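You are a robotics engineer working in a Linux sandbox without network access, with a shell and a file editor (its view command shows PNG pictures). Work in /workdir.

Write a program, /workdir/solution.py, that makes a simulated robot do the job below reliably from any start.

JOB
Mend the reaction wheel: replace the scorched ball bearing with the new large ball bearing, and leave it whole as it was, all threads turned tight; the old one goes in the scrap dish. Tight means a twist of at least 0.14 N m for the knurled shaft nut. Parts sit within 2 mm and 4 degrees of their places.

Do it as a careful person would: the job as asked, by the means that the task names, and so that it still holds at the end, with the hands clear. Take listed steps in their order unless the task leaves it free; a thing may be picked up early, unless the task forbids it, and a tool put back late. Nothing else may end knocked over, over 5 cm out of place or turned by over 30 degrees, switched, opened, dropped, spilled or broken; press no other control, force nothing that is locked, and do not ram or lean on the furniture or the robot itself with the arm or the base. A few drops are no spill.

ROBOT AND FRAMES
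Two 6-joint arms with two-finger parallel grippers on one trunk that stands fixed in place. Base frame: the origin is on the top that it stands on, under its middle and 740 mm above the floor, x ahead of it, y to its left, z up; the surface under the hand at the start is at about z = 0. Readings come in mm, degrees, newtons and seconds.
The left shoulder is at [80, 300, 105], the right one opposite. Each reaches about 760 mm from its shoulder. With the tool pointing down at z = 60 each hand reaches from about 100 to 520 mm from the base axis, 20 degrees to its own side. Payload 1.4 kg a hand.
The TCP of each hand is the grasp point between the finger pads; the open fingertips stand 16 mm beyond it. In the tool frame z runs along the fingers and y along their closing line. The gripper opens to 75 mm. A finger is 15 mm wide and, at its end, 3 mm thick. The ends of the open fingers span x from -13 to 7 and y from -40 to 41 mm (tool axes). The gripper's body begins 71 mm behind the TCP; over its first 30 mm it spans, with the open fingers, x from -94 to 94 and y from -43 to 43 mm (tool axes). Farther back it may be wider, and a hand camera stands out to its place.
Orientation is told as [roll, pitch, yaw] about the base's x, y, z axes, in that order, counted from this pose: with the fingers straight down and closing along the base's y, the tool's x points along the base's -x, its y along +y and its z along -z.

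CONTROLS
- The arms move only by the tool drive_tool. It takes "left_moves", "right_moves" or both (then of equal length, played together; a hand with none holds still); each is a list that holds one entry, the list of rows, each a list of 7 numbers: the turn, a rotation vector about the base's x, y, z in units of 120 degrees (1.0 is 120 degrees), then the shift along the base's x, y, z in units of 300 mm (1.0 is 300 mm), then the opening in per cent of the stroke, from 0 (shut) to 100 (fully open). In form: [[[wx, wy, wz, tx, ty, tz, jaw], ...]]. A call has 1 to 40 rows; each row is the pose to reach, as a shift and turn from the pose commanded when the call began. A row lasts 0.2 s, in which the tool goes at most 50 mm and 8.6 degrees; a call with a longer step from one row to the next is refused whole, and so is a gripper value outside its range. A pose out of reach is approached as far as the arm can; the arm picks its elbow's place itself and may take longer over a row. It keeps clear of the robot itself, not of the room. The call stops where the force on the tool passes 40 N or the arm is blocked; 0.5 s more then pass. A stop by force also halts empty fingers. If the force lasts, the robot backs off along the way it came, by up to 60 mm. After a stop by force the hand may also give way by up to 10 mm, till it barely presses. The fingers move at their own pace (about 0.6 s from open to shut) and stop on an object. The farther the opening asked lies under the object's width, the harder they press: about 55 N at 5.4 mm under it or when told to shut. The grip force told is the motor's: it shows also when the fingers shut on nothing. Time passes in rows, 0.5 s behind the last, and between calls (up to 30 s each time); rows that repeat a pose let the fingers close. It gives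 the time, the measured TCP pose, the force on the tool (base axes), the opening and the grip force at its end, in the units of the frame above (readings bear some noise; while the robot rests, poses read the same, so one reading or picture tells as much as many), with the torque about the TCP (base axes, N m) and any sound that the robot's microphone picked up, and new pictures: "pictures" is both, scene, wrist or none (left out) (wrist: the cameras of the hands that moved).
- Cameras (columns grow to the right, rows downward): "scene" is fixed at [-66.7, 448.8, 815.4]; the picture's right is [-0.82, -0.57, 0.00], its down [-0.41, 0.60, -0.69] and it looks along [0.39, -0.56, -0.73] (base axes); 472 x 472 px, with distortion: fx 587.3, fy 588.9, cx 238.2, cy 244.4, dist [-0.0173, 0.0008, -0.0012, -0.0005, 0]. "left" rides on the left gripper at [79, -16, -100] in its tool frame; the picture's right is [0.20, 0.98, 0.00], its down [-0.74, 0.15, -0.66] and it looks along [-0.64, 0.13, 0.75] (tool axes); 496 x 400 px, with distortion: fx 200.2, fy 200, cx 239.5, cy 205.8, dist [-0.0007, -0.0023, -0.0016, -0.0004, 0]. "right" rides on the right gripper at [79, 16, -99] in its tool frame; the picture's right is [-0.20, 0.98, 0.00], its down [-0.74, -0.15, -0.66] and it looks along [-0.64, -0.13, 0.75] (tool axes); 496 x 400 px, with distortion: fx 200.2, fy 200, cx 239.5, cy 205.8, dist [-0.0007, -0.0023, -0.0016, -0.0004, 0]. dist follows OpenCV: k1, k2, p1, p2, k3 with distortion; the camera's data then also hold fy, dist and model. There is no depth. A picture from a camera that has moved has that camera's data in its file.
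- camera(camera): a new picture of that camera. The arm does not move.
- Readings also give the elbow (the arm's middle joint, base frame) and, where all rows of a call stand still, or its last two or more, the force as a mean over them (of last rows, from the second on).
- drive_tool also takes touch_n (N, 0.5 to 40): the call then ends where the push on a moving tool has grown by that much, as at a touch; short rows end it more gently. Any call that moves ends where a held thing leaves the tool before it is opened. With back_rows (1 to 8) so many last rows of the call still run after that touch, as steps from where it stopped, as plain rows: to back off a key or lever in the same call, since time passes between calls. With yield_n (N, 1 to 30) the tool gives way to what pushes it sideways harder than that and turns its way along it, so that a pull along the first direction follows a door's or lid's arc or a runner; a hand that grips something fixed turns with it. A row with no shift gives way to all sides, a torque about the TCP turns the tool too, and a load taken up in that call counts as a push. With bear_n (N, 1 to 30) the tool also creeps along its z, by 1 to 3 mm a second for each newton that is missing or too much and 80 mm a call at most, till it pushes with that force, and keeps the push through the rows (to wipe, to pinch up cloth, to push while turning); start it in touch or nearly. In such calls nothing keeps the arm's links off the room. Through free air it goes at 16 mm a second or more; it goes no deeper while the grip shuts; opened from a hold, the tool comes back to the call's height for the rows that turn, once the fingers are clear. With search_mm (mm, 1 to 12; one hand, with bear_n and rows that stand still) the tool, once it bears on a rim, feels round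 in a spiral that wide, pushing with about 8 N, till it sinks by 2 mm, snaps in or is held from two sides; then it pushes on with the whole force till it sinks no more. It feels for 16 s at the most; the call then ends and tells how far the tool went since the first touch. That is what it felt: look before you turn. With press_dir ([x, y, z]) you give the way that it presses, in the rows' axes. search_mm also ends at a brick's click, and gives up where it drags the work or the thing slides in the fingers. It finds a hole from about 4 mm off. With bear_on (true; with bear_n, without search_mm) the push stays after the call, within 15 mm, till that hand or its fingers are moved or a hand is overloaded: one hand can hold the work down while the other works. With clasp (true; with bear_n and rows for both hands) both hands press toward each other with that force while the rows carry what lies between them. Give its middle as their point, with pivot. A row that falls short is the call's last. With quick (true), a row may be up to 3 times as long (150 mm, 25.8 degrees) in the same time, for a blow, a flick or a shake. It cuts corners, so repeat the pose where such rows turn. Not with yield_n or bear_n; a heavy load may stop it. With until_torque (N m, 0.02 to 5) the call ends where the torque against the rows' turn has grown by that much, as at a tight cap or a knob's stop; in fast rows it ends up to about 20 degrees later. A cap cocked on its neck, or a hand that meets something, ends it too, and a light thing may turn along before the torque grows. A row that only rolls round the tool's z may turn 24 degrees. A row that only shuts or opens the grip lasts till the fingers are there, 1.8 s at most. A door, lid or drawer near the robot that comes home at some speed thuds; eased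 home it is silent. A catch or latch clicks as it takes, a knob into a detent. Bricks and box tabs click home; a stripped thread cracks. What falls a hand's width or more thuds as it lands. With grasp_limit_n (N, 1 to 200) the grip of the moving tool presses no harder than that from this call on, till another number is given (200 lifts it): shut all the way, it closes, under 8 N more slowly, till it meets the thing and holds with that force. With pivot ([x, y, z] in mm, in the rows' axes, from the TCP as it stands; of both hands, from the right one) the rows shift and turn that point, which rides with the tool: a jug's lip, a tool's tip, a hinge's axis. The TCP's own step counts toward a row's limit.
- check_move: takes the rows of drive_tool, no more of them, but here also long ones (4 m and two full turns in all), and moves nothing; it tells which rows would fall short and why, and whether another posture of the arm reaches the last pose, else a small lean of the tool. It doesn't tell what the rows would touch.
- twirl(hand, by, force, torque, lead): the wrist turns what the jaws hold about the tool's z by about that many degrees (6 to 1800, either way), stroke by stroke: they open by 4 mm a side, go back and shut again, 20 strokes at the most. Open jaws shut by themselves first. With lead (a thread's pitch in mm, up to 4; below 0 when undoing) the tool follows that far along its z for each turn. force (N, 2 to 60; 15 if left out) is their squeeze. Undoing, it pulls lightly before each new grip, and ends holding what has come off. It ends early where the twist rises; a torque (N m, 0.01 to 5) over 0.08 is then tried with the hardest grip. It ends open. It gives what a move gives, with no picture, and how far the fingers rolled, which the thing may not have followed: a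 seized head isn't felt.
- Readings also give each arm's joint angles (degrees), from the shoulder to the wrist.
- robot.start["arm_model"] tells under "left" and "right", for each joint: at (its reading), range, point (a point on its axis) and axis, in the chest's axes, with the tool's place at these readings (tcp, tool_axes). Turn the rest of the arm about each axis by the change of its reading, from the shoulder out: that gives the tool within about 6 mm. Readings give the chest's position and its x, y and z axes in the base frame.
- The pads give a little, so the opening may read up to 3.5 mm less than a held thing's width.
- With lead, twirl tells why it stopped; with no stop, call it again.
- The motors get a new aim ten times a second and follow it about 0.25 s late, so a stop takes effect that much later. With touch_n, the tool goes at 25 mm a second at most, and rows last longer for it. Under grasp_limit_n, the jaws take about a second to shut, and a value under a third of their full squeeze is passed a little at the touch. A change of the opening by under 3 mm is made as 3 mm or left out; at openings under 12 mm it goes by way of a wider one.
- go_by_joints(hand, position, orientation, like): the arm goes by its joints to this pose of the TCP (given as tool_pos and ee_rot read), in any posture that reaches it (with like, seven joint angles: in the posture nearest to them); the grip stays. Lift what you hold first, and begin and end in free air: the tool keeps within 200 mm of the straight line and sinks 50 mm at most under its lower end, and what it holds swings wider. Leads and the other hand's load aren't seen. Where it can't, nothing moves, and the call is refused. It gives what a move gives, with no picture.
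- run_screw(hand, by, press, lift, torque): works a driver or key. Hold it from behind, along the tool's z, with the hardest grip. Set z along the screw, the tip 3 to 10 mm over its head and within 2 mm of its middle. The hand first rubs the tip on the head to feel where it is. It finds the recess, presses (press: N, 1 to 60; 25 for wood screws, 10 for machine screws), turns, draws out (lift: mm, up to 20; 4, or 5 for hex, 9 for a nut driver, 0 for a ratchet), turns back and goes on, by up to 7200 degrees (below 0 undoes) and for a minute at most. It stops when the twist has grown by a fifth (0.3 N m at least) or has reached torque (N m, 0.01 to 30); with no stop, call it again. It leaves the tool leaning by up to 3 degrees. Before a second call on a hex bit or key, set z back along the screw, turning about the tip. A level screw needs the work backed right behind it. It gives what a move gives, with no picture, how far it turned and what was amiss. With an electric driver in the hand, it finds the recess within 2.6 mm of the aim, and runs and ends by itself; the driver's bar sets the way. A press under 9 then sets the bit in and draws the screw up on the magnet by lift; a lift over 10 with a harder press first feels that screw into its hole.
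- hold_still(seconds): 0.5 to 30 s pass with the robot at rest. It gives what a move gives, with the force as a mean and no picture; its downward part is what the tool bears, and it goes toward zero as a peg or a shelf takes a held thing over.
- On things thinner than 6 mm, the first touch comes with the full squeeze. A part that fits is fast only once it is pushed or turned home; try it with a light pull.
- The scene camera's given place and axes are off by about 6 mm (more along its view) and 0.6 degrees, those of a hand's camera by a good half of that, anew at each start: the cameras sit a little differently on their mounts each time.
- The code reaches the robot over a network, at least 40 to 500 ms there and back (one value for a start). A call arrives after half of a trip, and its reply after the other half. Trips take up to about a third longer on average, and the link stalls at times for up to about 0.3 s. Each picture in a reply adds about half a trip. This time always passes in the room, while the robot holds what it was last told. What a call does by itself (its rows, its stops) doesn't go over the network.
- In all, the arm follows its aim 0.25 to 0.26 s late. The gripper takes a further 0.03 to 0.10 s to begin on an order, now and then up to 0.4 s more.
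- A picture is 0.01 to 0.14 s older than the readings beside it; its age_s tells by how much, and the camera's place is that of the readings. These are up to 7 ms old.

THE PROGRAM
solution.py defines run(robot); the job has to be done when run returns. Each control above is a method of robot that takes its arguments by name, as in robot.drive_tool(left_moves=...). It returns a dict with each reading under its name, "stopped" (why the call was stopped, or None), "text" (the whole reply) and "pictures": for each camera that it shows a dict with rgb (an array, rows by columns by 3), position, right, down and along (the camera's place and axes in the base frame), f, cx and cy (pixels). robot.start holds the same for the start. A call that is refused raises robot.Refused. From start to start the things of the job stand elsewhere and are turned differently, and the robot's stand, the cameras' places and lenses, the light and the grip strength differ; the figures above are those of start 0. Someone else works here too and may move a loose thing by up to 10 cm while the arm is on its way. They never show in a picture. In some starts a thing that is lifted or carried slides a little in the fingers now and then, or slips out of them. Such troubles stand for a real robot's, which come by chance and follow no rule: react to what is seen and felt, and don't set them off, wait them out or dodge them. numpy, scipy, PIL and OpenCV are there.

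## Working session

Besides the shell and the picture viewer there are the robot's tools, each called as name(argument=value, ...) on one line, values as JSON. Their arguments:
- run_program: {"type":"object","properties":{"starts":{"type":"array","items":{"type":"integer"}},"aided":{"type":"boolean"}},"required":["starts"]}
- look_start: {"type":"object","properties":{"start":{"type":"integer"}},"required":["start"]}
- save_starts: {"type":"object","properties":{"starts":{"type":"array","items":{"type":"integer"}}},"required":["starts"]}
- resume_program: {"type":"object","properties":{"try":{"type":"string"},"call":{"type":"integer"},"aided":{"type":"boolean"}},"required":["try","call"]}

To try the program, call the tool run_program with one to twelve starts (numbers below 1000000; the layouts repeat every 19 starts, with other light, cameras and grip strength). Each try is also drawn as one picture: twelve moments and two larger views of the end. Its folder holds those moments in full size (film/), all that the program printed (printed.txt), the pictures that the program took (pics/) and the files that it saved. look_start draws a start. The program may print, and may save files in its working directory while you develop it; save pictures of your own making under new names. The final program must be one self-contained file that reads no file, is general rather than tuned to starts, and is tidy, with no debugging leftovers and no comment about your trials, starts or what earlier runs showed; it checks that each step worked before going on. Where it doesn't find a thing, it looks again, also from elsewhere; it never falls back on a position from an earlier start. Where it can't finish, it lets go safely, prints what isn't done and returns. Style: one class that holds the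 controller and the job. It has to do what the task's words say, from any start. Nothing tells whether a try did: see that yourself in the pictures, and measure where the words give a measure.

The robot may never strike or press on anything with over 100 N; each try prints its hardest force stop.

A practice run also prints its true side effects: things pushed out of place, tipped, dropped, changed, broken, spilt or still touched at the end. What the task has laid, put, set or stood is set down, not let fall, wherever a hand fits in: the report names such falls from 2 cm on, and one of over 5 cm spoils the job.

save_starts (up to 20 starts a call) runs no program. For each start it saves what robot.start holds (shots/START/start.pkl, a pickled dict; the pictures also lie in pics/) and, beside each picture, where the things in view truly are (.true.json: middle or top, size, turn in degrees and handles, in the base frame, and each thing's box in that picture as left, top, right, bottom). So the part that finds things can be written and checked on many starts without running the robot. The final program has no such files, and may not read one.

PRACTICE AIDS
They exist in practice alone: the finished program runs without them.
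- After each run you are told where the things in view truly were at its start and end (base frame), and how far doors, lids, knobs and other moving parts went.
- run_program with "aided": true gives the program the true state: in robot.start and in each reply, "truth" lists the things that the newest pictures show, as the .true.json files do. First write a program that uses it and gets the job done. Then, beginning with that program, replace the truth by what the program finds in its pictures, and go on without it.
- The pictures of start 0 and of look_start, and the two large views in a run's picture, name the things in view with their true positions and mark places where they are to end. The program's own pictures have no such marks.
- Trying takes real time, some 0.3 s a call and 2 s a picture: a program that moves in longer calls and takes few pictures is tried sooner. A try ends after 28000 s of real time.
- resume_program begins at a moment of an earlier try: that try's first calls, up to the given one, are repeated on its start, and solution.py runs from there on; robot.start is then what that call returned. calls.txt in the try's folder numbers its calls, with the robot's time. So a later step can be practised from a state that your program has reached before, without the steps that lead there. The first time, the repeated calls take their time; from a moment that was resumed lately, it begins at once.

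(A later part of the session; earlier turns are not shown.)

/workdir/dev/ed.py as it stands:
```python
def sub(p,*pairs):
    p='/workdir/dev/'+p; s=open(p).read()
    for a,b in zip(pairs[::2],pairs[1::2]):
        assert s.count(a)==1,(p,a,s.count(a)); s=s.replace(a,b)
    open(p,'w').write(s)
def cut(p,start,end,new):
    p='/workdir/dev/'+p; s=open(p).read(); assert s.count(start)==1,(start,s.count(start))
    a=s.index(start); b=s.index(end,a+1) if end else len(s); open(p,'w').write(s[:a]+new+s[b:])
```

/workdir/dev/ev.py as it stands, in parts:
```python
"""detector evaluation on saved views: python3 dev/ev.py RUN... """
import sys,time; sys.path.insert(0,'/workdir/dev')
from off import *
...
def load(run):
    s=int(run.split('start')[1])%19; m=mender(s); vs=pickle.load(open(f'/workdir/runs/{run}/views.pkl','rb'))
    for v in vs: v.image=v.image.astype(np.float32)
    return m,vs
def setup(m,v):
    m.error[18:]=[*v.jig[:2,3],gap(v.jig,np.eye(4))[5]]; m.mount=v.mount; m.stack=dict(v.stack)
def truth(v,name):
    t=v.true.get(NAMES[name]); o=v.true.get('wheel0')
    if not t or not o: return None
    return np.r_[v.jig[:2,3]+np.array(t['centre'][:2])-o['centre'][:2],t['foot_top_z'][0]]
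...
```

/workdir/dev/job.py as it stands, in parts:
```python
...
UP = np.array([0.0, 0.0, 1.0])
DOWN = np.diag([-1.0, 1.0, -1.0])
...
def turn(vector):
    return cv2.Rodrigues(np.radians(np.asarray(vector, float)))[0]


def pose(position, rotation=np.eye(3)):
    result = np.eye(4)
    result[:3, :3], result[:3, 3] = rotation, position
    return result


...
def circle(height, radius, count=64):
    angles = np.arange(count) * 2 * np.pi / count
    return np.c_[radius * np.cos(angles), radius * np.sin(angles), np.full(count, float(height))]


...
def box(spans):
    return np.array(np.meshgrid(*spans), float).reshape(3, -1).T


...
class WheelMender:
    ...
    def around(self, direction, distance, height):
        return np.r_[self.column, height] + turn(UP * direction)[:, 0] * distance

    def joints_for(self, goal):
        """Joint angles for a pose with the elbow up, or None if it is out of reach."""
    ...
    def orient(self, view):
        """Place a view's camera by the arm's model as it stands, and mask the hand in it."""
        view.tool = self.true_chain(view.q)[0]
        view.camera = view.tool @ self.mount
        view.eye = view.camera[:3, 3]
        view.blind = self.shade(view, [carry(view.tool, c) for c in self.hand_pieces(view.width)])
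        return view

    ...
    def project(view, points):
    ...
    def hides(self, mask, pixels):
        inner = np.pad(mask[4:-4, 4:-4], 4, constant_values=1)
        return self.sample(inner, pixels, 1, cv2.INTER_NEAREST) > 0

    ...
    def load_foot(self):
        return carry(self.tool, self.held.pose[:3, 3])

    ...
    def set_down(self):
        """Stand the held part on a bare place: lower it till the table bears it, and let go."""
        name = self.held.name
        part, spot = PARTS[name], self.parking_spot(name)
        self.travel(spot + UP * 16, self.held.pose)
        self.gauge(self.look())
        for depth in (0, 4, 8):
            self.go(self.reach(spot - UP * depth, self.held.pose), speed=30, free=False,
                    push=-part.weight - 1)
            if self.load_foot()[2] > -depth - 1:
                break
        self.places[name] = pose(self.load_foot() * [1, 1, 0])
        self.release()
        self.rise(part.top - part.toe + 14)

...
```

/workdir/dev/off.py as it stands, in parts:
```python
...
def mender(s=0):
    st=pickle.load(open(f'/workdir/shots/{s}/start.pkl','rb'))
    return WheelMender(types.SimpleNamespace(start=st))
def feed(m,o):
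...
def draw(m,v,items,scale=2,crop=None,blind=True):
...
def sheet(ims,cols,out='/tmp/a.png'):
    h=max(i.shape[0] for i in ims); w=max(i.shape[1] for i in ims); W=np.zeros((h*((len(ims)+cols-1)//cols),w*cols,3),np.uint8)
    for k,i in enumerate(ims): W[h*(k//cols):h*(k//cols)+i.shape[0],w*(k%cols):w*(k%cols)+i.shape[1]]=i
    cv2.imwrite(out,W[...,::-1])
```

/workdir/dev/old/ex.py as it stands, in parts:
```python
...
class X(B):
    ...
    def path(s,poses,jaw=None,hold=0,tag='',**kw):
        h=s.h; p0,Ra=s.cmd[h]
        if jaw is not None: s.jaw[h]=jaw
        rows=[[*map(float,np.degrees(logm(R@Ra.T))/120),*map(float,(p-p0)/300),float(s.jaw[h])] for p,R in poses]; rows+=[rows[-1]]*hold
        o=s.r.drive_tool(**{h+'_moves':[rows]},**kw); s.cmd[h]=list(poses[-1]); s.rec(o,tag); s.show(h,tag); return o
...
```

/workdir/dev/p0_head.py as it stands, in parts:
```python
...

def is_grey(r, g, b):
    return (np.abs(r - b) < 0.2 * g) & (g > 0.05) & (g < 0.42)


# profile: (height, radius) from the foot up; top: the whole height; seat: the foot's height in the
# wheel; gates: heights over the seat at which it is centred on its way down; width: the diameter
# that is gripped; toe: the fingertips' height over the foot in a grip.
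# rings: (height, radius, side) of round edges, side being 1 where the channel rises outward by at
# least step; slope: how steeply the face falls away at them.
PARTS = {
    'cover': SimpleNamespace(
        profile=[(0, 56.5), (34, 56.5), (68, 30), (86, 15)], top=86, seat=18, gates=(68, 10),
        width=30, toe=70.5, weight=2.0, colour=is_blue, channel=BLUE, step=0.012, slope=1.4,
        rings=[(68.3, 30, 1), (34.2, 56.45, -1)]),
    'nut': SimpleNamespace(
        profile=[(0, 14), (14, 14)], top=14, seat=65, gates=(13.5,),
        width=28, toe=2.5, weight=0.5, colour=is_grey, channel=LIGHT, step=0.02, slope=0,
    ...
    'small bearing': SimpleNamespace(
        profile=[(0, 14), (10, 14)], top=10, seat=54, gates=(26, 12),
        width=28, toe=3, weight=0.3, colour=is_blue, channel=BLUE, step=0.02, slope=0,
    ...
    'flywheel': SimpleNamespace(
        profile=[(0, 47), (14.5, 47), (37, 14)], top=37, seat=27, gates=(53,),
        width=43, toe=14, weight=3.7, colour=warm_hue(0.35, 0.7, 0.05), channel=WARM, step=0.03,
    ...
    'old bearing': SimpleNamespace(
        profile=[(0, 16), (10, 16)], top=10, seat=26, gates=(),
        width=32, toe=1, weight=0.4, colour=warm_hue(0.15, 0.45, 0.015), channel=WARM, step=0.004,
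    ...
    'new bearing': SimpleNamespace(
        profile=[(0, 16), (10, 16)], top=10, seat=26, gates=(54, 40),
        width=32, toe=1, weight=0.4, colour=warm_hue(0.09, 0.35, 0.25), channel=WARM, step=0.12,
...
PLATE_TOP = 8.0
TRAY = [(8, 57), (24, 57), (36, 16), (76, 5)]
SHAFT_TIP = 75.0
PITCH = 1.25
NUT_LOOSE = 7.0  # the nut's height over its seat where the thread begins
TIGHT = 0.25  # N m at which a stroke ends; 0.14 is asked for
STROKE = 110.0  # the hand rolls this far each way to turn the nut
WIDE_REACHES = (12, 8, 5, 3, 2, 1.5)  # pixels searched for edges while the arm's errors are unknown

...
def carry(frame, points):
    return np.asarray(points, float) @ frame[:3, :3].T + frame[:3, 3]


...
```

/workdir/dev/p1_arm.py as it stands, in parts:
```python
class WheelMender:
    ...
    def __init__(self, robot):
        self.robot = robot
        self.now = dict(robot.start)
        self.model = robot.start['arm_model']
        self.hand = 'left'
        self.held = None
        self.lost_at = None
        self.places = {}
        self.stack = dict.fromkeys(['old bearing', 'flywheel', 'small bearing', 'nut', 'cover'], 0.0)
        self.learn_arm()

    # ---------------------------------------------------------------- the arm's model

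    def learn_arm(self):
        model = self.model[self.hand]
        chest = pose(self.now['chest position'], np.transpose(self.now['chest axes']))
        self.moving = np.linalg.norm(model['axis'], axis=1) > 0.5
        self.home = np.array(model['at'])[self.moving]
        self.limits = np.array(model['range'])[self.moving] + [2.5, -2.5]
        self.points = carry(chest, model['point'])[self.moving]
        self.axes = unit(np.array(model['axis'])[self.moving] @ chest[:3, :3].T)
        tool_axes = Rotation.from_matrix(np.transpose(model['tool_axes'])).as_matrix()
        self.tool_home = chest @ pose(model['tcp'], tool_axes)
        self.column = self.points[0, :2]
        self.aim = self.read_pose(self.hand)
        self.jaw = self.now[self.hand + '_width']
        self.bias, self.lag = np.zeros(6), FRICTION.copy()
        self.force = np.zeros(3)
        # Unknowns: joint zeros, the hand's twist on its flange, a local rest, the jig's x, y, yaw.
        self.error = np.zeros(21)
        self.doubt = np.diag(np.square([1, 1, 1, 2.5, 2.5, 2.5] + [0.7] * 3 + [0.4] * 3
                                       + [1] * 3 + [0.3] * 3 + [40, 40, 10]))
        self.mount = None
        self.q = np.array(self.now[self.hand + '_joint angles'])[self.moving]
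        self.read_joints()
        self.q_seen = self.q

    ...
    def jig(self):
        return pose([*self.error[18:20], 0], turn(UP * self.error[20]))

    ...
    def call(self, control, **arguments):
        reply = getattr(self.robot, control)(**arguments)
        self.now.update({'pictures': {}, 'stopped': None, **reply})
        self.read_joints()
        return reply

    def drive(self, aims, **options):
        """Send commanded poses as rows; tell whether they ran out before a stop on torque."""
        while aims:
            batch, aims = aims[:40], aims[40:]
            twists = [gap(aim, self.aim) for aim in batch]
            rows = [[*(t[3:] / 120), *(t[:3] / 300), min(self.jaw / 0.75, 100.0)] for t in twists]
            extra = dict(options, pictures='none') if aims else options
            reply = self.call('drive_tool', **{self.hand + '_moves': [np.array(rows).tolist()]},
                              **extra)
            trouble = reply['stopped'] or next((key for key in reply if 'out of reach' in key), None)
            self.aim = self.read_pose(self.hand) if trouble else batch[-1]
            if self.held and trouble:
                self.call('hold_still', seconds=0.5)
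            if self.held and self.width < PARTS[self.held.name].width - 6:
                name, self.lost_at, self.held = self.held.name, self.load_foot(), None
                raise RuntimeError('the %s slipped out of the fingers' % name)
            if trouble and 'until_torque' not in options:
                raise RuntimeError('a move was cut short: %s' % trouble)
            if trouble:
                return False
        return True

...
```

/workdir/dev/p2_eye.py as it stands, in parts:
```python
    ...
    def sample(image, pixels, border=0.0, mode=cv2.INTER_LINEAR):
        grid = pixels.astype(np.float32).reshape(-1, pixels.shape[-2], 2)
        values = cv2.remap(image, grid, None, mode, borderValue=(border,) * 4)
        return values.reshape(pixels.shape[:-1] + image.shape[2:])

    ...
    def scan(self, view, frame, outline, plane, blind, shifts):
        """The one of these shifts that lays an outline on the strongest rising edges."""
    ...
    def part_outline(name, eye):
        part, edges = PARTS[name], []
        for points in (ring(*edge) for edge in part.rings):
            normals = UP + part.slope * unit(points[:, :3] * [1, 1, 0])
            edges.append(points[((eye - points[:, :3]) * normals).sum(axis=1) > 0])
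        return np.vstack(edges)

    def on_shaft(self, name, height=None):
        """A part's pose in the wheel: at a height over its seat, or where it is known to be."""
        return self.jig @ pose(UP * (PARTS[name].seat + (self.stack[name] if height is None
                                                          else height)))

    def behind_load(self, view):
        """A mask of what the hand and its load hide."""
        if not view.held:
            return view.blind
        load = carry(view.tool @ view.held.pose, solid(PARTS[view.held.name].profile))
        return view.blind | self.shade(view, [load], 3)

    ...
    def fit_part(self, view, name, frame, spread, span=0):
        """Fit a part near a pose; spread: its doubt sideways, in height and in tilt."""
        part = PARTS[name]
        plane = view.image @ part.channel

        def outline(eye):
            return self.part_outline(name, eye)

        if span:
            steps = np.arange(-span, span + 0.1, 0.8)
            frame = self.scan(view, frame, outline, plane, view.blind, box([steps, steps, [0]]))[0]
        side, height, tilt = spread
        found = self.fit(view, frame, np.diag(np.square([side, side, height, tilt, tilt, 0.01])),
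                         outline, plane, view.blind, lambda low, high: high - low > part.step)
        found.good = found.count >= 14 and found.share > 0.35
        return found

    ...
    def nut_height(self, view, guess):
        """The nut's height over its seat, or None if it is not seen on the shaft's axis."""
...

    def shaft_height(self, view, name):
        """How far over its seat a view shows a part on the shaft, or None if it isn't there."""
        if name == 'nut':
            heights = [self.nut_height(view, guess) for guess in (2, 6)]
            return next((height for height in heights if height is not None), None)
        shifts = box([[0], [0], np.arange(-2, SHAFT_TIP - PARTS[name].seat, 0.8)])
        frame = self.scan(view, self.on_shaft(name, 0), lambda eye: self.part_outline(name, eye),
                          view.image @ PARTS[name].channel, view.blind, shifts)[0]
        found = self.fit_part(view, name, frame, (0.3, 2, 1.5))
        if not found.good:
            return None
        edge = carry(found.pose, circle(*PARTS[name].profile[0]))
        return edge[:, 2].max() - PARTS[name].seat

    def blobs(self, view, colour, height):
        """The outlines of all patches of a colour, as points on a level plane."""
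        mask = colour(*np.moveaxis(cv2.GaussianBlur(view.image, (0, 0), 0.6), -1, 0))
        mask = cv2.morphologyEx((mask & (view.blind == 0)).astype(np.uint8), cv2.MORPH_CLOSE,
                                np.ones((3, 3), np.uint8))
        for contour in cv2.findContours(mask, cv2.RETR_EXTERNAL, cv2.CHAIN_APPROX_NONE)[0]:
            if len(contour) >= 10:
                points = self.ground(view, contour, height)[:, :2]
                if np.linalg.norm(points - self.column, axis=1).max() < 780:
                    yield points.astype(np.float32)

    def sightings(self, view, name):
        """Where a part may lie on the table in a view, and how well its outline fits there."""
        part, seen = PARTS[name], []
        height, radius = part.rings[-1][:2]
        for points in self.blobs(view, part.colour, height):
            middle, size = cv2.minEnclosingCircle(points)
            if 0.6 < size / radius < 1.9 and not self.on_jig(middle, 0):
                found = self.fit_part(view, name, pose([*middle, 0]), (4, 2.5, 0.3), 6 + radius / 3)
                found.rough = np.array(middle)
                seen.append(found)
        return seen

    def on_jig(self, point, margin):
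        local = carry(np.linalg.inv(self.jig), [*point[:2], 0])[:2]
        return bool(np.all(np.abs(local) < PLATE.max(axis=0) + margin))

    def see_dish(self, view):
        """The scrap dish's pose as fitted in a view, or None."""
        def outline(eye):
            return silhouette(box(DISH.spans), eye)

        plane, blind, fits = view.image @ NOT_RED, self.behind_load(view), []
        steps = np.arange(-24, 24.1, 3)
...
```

View /tmp/a.png

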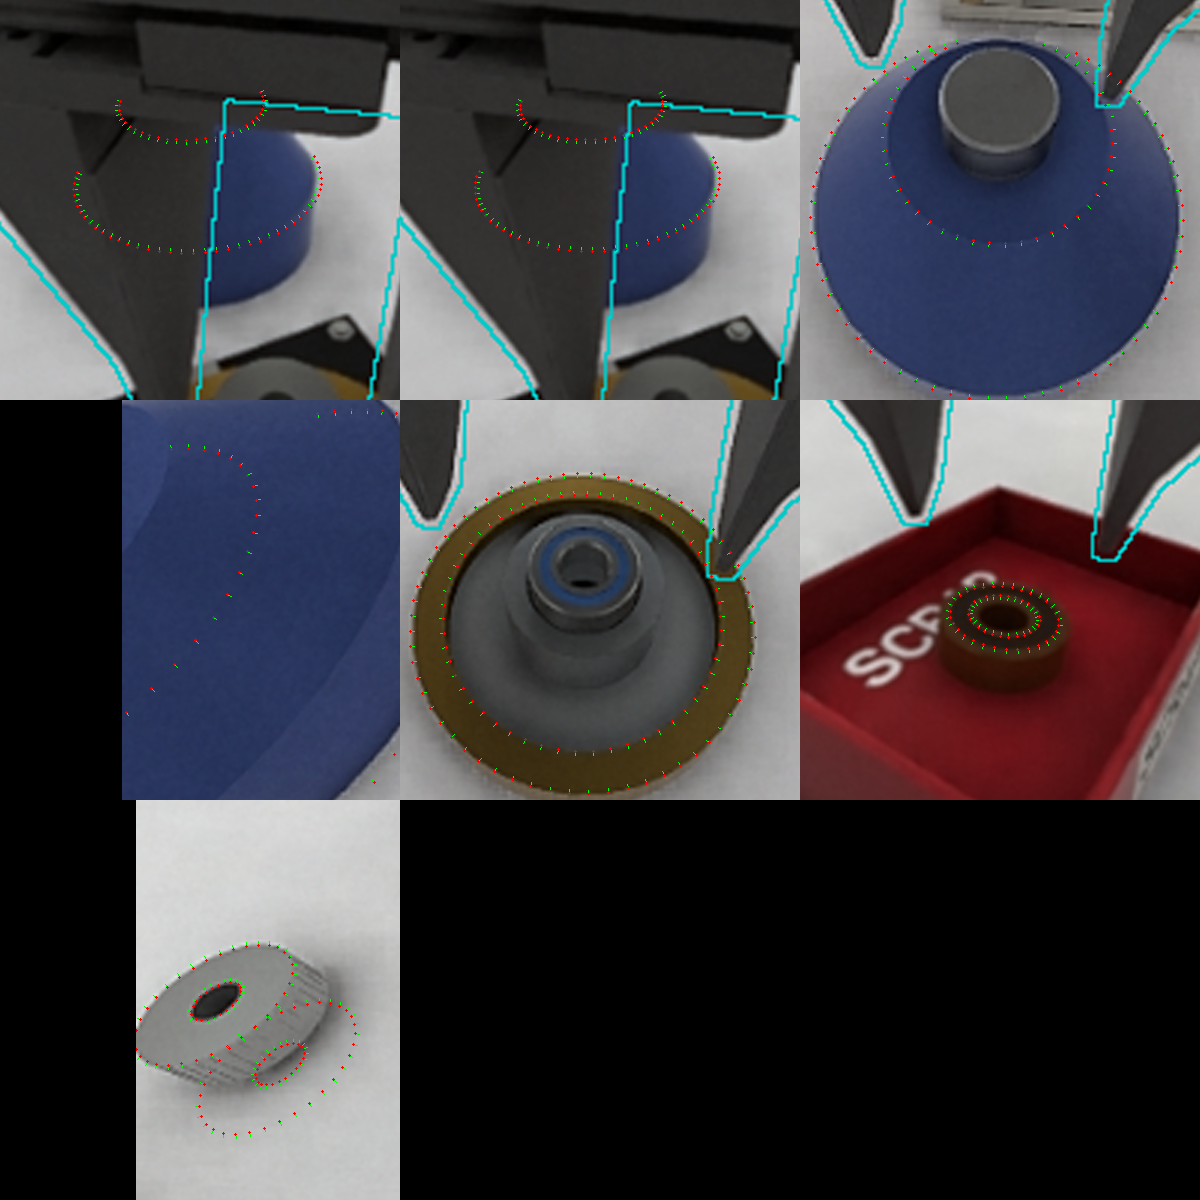

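```bash
cd /workdir; cat > /tmp/c1.py <<'E'
import sys; sys.path.insert(0,'/workdir/dev')
from ev import *
m,vs=load('016_start2'); v0=vs[1]; setup(m,v0); m.error[:18]=0
print(m.limits.T)
for lean in (-12,-6,0,6,12,18,24):
    print(lean,[ (d,max([z for z in range(100,260,5) if m.joints_for(pose(m.around(-30,d,z),turn(UP*-30)@turn([0,-lean,0])@DOWN)) is not None],default=0)) for d in (150,170,190,210,260,300,340,380,420)])
grid=box([np.arange(-100,600,10),np.arange(-450,650,10),[0]])
def cover(d,dist,z,lean,far=350):
    T=pose(m.around(d,dist,z),turn(UP*d)@turn([0,-lean,0])@DOWN); q=m.joints_for(T)
    v=copy.copy(v0); v.q=q; v.width=75; m.orient(v); ok=np.linalg.norm(grid-v.eye,axis=1)<far
    for p in circle(10,16,6):
        P=grid+p; ok&=~m.hides(v.blind,m.project(v,P).reshape(110,-1,2)).ravel()&((P-v.eye)@v.camera[:3,2]>20)
    return ok.reshape(110,-1)
ims=[]
for sets,far in [([(-30,205,200,12)],450),([(-30,180,140,0)],350),([(-30,280,150,6)],350),([(-50,380,140,12)],350),([(d,205,200,12) for d in (28,0,-30,-55,-80)],450),([(d,180,140,0) for d in (40,10,-20,-50,-80)]+[(d,280,150,6) for d in (30,10,-10,-30,-50,-70)]+[(d,380,140,12) for d in (-40,-55,-70)],330)]:
    c=sum(cover(*s,far).astype(int) for s in sets); im=np.repeat(np.minimum(c,3)[...,None]*70+(c[...,None]>0)*40,3,2).astype(np.uint8)
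    im=cv2.resize(im,None,fx=5,fy=5,interpolation=0)
    for p,r in [((60,300),62),((60,300),200),((60,300),400),((60,300),600),((0,0),48),((60,-300),62)]: cv2.circle(im,(int((p[0]+100)/2),int((p[1]+450)/2)),int(r/2),(255,0,0),1)
    ims.append(im[::-1])
sheet(ims,3)
E
python3 /tmp/c1.py
```

```text
[[-145.5  -85.5    4.5  -85.5    4.5 -115.5]
 [ 170.5  115.5  172.5   85.5  175.5  115.5]]
-12 [(150, 125), (170, 130), (190, 130), (210, 125), (260, 115), (300, 100), (340, 0), (380, 0), (420, 0)]
-6 [(150, 140), (170, 145), (190, 145), (210, 145), (260, 140), (300, 130), (340, 110), (380, 0), (420, 0)]
0 [(150, 155), (170, 160), (190, 165), (210, 165), (260, 165), (300, 155), (340, 140), (380, 115), (420, 0)]
6 [(150, 170), (170, 180), (190, 185), (210, 185), (260, 190), (300, 185), (340, 170), (380, 150), (420, 125)]
12 [(150, 190), (170, 195), (190, 205), (210, 210), (260, 215), (300, 210), (340, 200), (380, 185), (420, 160)]
18 [(150, 205), (170, 215), (190, 225), (210, 230), (260, 240), (300, 240), (340, 230), (380, 220), (420, 200)]
24 [(150, 230), (170, 240), (190, 250), (210, 255), (260, 255), (300, 255), (340, 255), (380, 250), (420, 230)]
```

View /tmp/a.png

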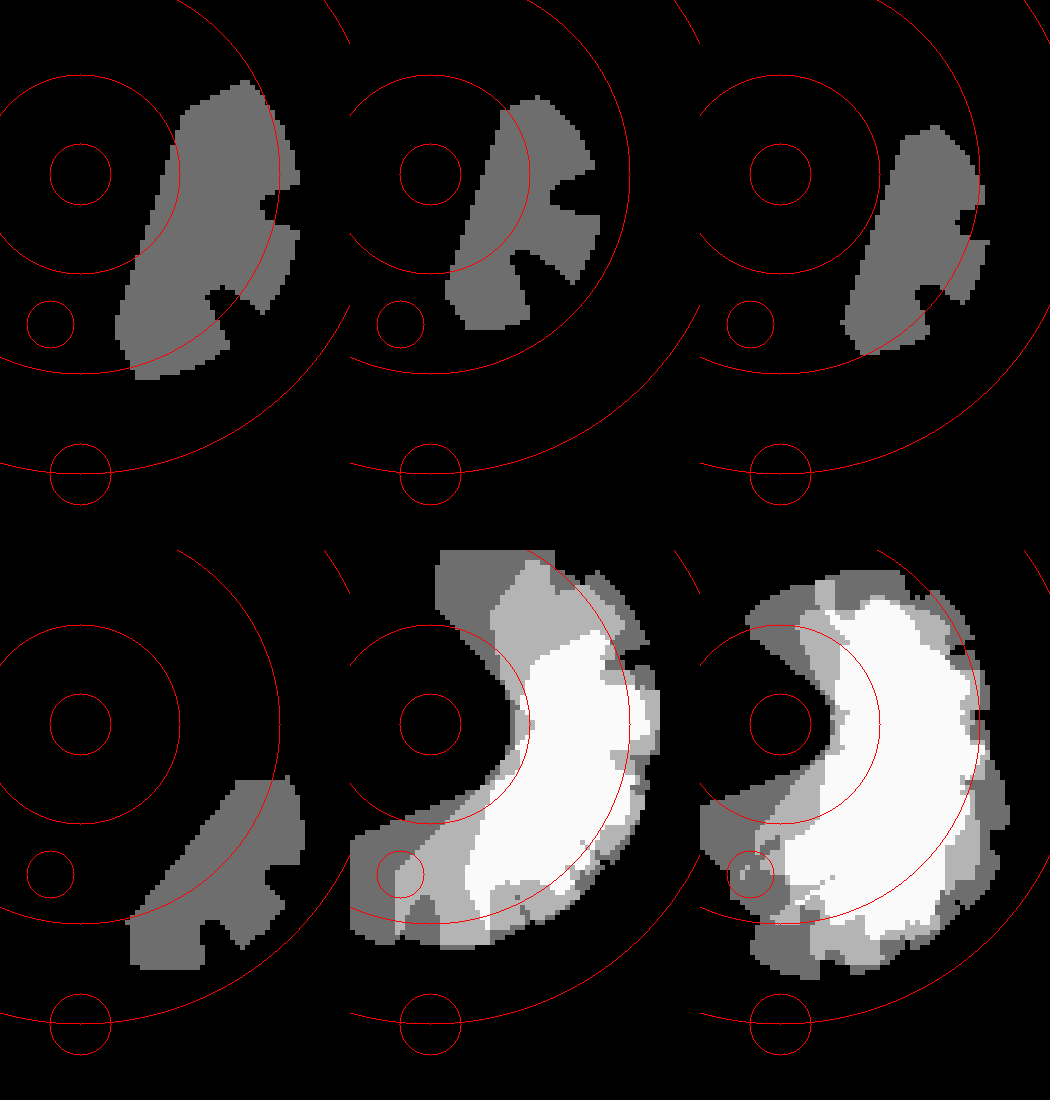

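```bash
cd /workdir; mkdir -p dev/bak2; cp dev/p[0-9]_*.py dev/bak2/; cat > /tmp/edit1.py <<'E'
import sys; sys.path.insert(0,'/workdir/dev')
from ed import *
sub('p0_head.py','''def is_grey(r, g, b):
    return (np.abs(r - b) < 0.2 * g) & (g > 0.05) & (g < 0.42)
''','''def is_grey(r, g, b):
    return (np.abs(r - b) < 0.2 * g) & (g > 0.05) & (g < 0.62)


def is_dark(r, g, b):
    return r + g + b < 0.4
''',
'''# wheel; gates: heights over the seat at which it is centred on its way down; width: the diameter
# that is gripped; toe: the fingertips' height over the foot in a grip.
''','''# wheel; gates: heights over the seat at which it is centred on its way down; snug: the height under
# which the wheel holds it; width: the diameter that is gripped; toe: the fingertips' height over
# the foot in a grip.
''',
"top=86, seat=18, gates=(68, 10),","top=86, seat=18, gates=(68, 12), snug=8,",
"top=14, seat=65, gates=(13.5,),","top=14, seat=65, gates=(13.5,), snug=7,",
"top=10, seat=54, gates=(26, 12),","top=10, seat=54, gates=(26, 14), snug=10,",
"top=37, seat=27, gates=(53,),","top=37, seat=27, gates=(53,), snug=38,",
"top=10, seat=26, gates=(),","top=10, seat=26, gates=(), snug=38,",
"top=10, seat=26, gates=(54, 40),","top=10, seat=26, gates=(54, 41), snug=38,",
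"NUT_LOOSE = 7.0  # the nut's height over its seat where the thread begins\n","HOME = 2.0  # a part that is seen lower than this over its seat is home\n",
"WIDE_REACHES =","""# Places to look from: the hand's distance from its column, height and outward lean.
HIGH_STAND = (205, 200, 12)
SEARCH_STANDS = [(170, 150, 0), (260, 160, 6), (360, 160, 14), (450, 150, 22)]
WIDE_REACHES =""")
sub('p1_arm.py','''        self.hand = 'left'
        self.held = None
        self.lost_at = None
        self.places = {}
        self.stack = dict.fromkeys(['old bearing', 'flywheel', 'small bearing', 'nut', 'cover'], 0.0)
        self.learn_arm()
''','''        self.held = None
        self.places = {}  # poses of the things on the table
        self.lost_at = {}  # where missing things were last
        self.snags = []  # places where something unseen was in the way
        self.stack = dict.fromkeys(['old bearing', 'flywheel', 'small bearing', 'nut', 'cover'], 0.0)
        self.learn_arm('left')
''','''    def learn_arm(self):
        model = self.model[self.hand]
''','''    def learn_arm(self, hand):
        self.hand, model = hand, self.model[hand]
''','''        self.column = self.points[0, :2]
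''','''        self.column = self.points[0, :2]
        self.inward = -np.sign(self.column[1])
''','''        reply = getattr(self.robot, control)(**arguments)
''','''        try:
            reply = getattr(self.robot, control)(**arguments)
        except self.robot.Refused as error:
            raise RuntimeError('a call was refused: %s' % error) from error
''','''                name, self.lost_at, self.held = self.held.name, self.load_foot(), None
''','''                name = self.held.name
                self.lost_at[name], self.held = self.load_foot(), None
''')
cut('p2_eye.py','    def shaft_height(','    def blobs(','''    def shaft_height(self, view, name):
        """How far over its seat a view shows a part on the shaft, or None if it isn't there."""
        if name == 'nut':
            heights = [self.nut_height(view, guess) for guess in (2, 6)]
            return next((height for height in heights if height is not None), None)
        shifts = box([[0], [0], np.arange(-2, SHAFT_TIP - PARTS[name].seat, 0.8)])
        frame = self.scan(view, self.on_shaft(name, 0), lambda eye: self.part_outline(name, eye),
                          view.image @ PARTS[name].channel, view.blind, shifts)[0]
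        found = self.fit_part(view, name, frame, (0.3, 2, 1.5))
        if not found.good or np.linalg.norm(found.pose[:2, 3] - self.jig[:2, 3]) > 4:
            return None
        rim = carry(found.pose, circle(*PARTS[name].profile[0]))[:, 2]
        return max(rim.mean(), rim.max() - 1.5) - PARTS[name].seat

''')
cut('p2_eye.py','    def sightings(','    def on_jig(','''    def sightings(self, view, name):
        """Fits of a part that lies in a view, begun at patches of its colour or at its hole."""
        part, seen = PARTS[name], []
        band = circle(*np.mean(part.rings, axis=0)[:2], 24)
        clues = [(part.colour, part.rings[1])] + [(is_dark, part.rings[0])] * (name == 'nut')
        for colour, (height, radius, _) in clues:
            for points in self.blobs(view, colour, height):
                middle, size = cv2.minEnclosingCircle(points)
                start = pose([*middle, PLATE_TOP * self.on_jig(middle, 0)])
                if (not 0.6 < size / radius < 1.9
                        or np.linalg.norm(start[:2, 3] - self.jig[:2, 3]) < TRAY[0][1]
                        or np.linalg.norm(start[:3, 3] - view.eye) > 480):
                    continue
                found = self.fit_part(view, name, start, (4, 2.5, 0.3), 7 + radius / 2)
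                pixels = self.project(view, carry(found.pose, band))
                tinted = part.colour(*self.sample(view.image, pixels).T)
                if (found.count >= 22 and found.share > (0.62 if name == 'nut' else 0.42)
                        and tinted.sum() >= 0.2 * (~self.hides(view.blind, pixels)).sum()):
                    seen.append(found)
        return seen

''')
sub('p2_eye.py','''        if span:
            steps = np.arange(-span, span + 0.1, 0.8)
''','''        if span:
            steps = np.arange(-span, span + 0.1, max(0.8, span / 25))
''')
E
python3 /tmp/edit1.py; sed -i 's/return WheelMender(types.SimpleNamespace(start=st))/return WheelMender(types.SimpleNamespace(start=st,Refused=ValueError))/' dev/off.py
cat > /tmp/e2.py <<'E'
import sys; sys.path.insert(0,'/workdir/dev')
from ev import *
import collections
R=collections.defaultdict(list)
for run in sys.argv[1:]:
    m,vs=load(run)
    for k,v in enumerate(vs):
        setup(m,v)
        for name in ['cover','nut','flywheel','old bearing','new bearing','small bearing']:
            t=truth(v,name); part=PARTS[name]; hit=False
            if v.held and (v.held.name==name or name=='small bearing' and v.held.name=='flywheel'): continue
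            mid=circle(*np.mean(part.rings,axis=0)[:2],24)
            for f in m.sightings(v,name):
                e=np.linalg.norm(f.pose[:2,3]-t[:2]) if t is not None else 999
                hit|=e<20
                R[name,'true' if e<20 else 'FALSE'].append((int(np.linalg.norm(f.pose[:3,3]-v.eye)),f.count,round(float(f.share),2))+(() if e<20 else (run[-2:],k)))
            if not hit and t is not None and t[2]<5:
                px=m.project(v,mid+t); sh=~m.hides(m.behind_load(v),px)
                if sh.mean()>.8 and ((t-v.eye)@v.camera[:3,2])>0 and np.linalg.norm(t-v.eye)<400: R[name,'miss'].append((int(np.linalg.norm(t-v.eye)),run[-2:],k))
for k in sorted(R,key=str):
    r=sorted(set(R[k])); print(k,len(r),r[::max(1,len(r)//12)])
E
time python3 /tmp/e2.py 016_start2 016_start12 016_start0
```

```text
('cover', 'miss') 11 [(315, '12', 67), (316, '12', 64), (316, '12', 69), (318, '12', 58), (318, '12', 59), (318, '12', 60), (318, '12', 61), (318, '12', 63), (319, '12', 57), (319, '12', 62), (322, '12', 56)]
('cover', 'true') 9 [(198, 62, 0.87), (199, 69, 0.93), (200, 64, 0.84), (201, 70, 0.93), (202, 62, 0.85), (204, 61, 0.84), (213, 22, 0.67), (226, 70, 0.68), (233, 61, 0.59)]
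('flywheel', 'true') 6 [(148, 53, 0.54), (148, 55, 0.56), (150, 84, 0.88), (152, 66, 0.67), (184, 62, 0.52), (189, 75, 0.63)]
('new bearing', 'true') 42 [(139, 59, 0.98), (144, 60, 1.0), (260, 60, 1.0), (264, 60, 1.0), (278, 60, 1.0), (305, 60, 1.0), (310, 59, 0.98), (313, 22, 0.85), (314, 25, 0.76), (315, 56, 0.93), (316, 24, 0.73), (317, 24, 0.86), (367, 52, 0.87), (383, 60, 1.0)]
('nut', 'miss') 5 [(141, '12', 49), (141, '12', 50), (144, 't2', 63), (146, 't2', 62), (169, 't2', 61)]
('nut', 'true') 14 [(166, 56, 0.97), (206, 42, 0.72), (209, 35, 0.69), (227, 24, 0.92), (255, 51, 0.88), (257, 52, 0.9), (264, 39, 0.85), (265, 47, 0.81), (265, 49, 0.84), (267, 41, 0.79), (268, 46, 0.79), (270, 39, 0.87), (274, 47, 0.81), (275, 51, 0.88)]
('old bearing', 'miss') 5 [(305, '12', 33), (306, '12', 34), (314, '12', 35), (394, '12', 40), (399, '12', 54)]
('old bearing', 'true') 3 [(152, 45, 0.75), (165, 50, 0.83), (403, 27, 0.45)]
('small bearing', 'true') 4 [(129, 43, 0.73), (133, 52, 0.88), (165, 56, 0.95), (168, 59, 1.0)]
real	0m19.218s
user	0m18.284s
sys	0m1.755s
```

```bash
cd /workdir; cat > /tmp/e3.py <<'E'
import sys; sys.path.insert(0,'/workdir/dev')
from ev import *
ims=[]
for run,k,name in [('016_start2',61,'nut'),('016_start2',62,'nut'),('016_start12',49,'nut'),('016_start12',60,'cover'),('016_start12',34,'old bearing'),('016_start12',35,'nut')]:
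    m,vs=load(run); v=vs[k]; setup(m,v); t=truth(v,name)
    print(run,k,v.held and v.held.name,[m.sample(v.image,m.project(v,t+circle(14,r,8))).mean(1).round(2) for r in (0,2,9,20,30)])
    ims.append(draw(m,v,[],3,(t+[0,0,10],200)))
sheet(ims,3)
E
python3 /tmp/e3.py
```

```text
016_start2 61 None [array([0.02, 0.02, 0.02, 0.02, 0.02, 0.02, 0.02, 0.02], dtype=float32), array([0.02, 0.03, 0.02, 0.01, 0.02, 0.02, 0.03, 0.03], dtype=float32), array([0.14, 0.15, 0.15, 0.14, 0.14, 0.12, 0.12, 0.13], dtype=float32), array([0.54, 0.56, 0.36, 0.29, 0.39, 0.45, 0.51, 0.52], dtype=float32), array([0.14, 0.73, 0.64, 0.7 , 0.59, 0.51, 0.6 , 0.59], dtype=float32)]
016_start2 62 None [array([0.01, 0.01, 0.01, 0.01, 0.01, 0.01, 0.01, 0.01], dtype=float32), array([0.02, 0.02, 0.01, 0.01, 0.01, 0.02, 0.02, 0.02], dtype=float32), array([0.08, 0.09, 0.1 , 0.11, 0.09, 0.07, 0.07, 0.07], dtype=float32), array([0.23, 0.12, 0.22, 0.17, 0.11, 0.22, 0.27, 0.36], dtype=float32), array([0.03, 0.45, 0.55, 0.5 , 0.05, 0.29, 0.37, 0.39], dtype=float32)]
016_start12 49 None [array([0.02, 0.02, 0.02, 0.02, 0.02, 0.02, 0.02, 0.02], dtype=float32), array([0.02, 0.02, 0.01, 0.01, 0.02, 0.02, 0.03, 0.02], dtype=float32), array([0.11, 0.12, 0.14, 0.14, 0.12, 0.11, 0.09, 0.1 ], dtype=float32), array([0.31, 0.2 , 0.3 , 0.27, 0.17, 0.26, 0.3 , 0.34], dtype=float32), array([0.04, 0.47, 0.66, 0.65, 0.5 , 0.05, 0.46, 0.46], dtype=float32)]
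016_start12 60 None [array([0.07, 0.07, 0.07, 0.07, 0.07, 0.07, 0.07, 0.07], dtype=float32), array([0.07, 0.07, 0.07, 0.07, 0.07, 0.07, 0.07, 0.07], dtype=float32), array([0.08, 0.07, 0.07, 0.06, 0.06, 0.06, 0.07, 0.07], dtype=float32), array([0.08, 0.07, 0.06, 0.07, 0.07, 0.07, 0.07, 0.08], dtype=float32), array([0.09, 0.08, 0.06, 0.09, 0.09, 0.07, 0.07, 0.09], dtype=float32)]
016_start12 34 None [array([0.01, 0.01, 0.01, 0.01, 0.01, 0.01, 0.01, 0.01], dtype=float32), array([0.  , 0.02, 0.04, 0.03, 0.06, 0.03, 0.01, 0.  ], dtype=float32), array([0.09, 0.02, 0.06, 0.09, 0.08, 0.03, 0.04, 0.02], dtype=float32), array([0.02, 0.04, 0.07, 0.02, 0.02, 0.17, 0.1 , 0.04], dtype=float32), array([0.03, 0.03, 0.56, 0.02, 0.09, 0.05, 0.11, 0.02], dtype=float32)]
016_start12 35 new bearing [array([0.11, 0.11, 0.11, 0.11, 0.11, 0.11, 0.11, 0.11], dtype=float32), array([0.02, 0.04, 0.46, 0.48, 0.48, 0.51, 0.08, 0.02], dtype=float32), array([0.42, 0.41, 0.45, 0.47, 0.47, 0.45, 0.43, 0.46], dtype=float32), array([1.1 , 0.  , 0.  , 0.36, 0.32, 0.39, 0.83, 1.04], dtype=float32), array([0.  , 0.  , 0.  , 0.81, 0.5 , 0.83, 1.01, 1.07], dtype=float32)]
```

View /tmp/a.png

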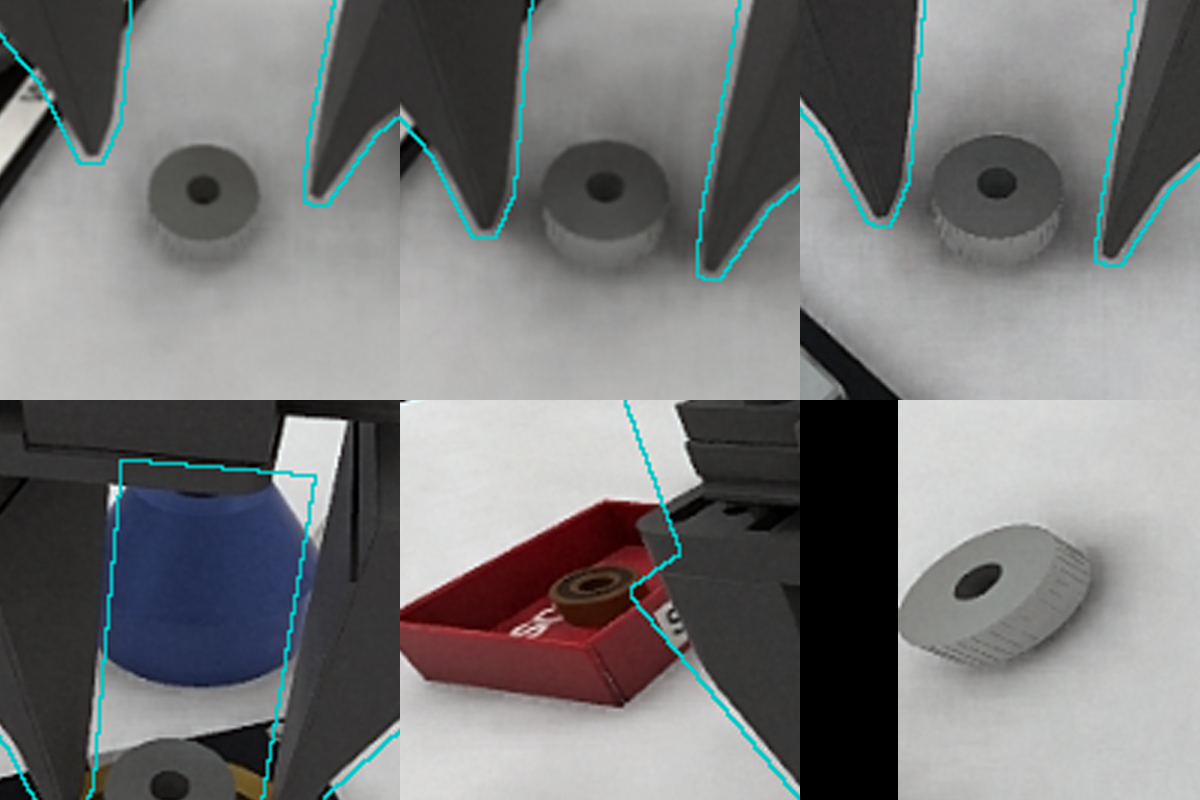

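```bash
cd /workdir; cat > /tmp/edit2.py <<'E'
import sys; sys.path.insert(0,'/workdir/dev')
from ed import *
sub('p0_head.py','(g < 0.62)','(g < 0.42)','''def is_dark(r, g, b):
    return r + g + b < 0.4
''','''def is_dark_spot(r, g, b):
    return 2.5 * g < cv2.morphologyEx(g.copy(), cv2.MORPH_CLOSE, np.ones((21, 21), np.uint8))
''')
cut('p2_eye.py','    def sightings(','    def on_jig(','''    def sightings(self, view, name):
        """Fits of a part that lies in a view, begun at its last place and at likely patches."""
        (_, inner, _), (height, outer, _) = PARTS[name].rings
        starts = [self.places[name]] if name in self.places else []
        for colour in [PARTS[name].colour] + [is_dark_spot] * (name == 'nut'):
            for points in self.blobs(view, colour, height):
                middle, size = cv2.minEnclosingCircle(points)
                if (0.7 * inner < size < 1.9 * outer
                        and np.linalg.norm(middle - self.jig[:2, 3]) > TRAY[0][1]):
                    starts.append(pose([*middle, PLATE_TOP * self.on_jig(middle, 0)]))
        fits = [self.fit_part(view, name, start, (4, 2.5, 0.3), 7 + outer / 2) for start in starts
                if 30 < (start[:3, 3] - view.eye) @ view.camera[:3, 2]
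                and np.linalg.norm(start[:3, 3] - view.eye) < 480]
        return [found for found in fits
                if found.count >= 22 and found.share > (0.66 if name == 'nut' else 0.42)]

''')
E
python3 /tmp/edit2.py; time python3 /tmp/e2.py 016_start2 016_start12 016_start0
```

```text
('cover', 'miss') 11 [(315, '12', 67), (316, '12', 64), (316, '12', 69), (318, '12', 58), (318, '12', 59), (318, '12', 60), (318, '12', 61), (318, '12', 63), (319, '12', 57), (319, '12', 62), (322, '12', 56)]
('cover', 'true') 9 [(198, 62, 0.87), (199, 69, 0.93), (200, 64, 0.84), (201, 70, 0.93), (202, 62, 0.85), (204, 61, 0.84), (213, 22, 0.67), (226, 70, 0.68), (233, 61, 0.59)]
('flywheel', 'true') 6 [(148, 53, 0.54), (148, 55, 0.56), (150, 84, 0.88), (152, 66, 0.67), (184, 62, 0.52), (189, 75, 0.63)]
('new bearing', 'true') 42 [(139, 59, 0.98), (144, 60, 1.0), (260, 60, 1.0), (264, 60, 1.0), (278, 60, 1.0), (305, 60, 1.0), (310, 59, 0.98), (313, 22, 0.85), (314, 25, 0.76), (315, 56, 0.93), (316, 24, 0.73), (317, 24, 0.86), (367, 52, 0.87), (383, 60, 1.0)]
('nut', 'true') 20 [(140, 53, 0.91), (140, 54, 0.93), (142, 54, 0.93), (144, 53, 0.91), (166, 56, 0.97), (167, 55, 0.95), (167, 56, 0.97), (206, 42, 0.72), (209, 35, 0.69), (227, 24, 0.92), (255, 51, 0.88), (257, 52, 0.9), (264, 39, 0.85), (265, 47, 0.81), (265, 49, 0.84), (267, 41, 0.79), (268, 46, 0.79), (270, 39, 0.87), (274, 47, 0.81), (275, 51, 0.88)]
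('old bearing', 'miss') 5 [(305, '12', 33), (306, '12', 34), (314, '12', 35), (394, '12', 40), (399, '12', 54)]
('old bearing', 'true') 3 [(152, 45, 0.75), (165, 50, 0.83), (403, 27, 0.45)]
('small bearing', 'true') 4 [(129, 43, 0.73), (133, 52, 0.88), (165, 56, 0.95), (168, 59, 1.0)]
real	0m52.425s
user	0m50.852s
sys	0m2.292s
```

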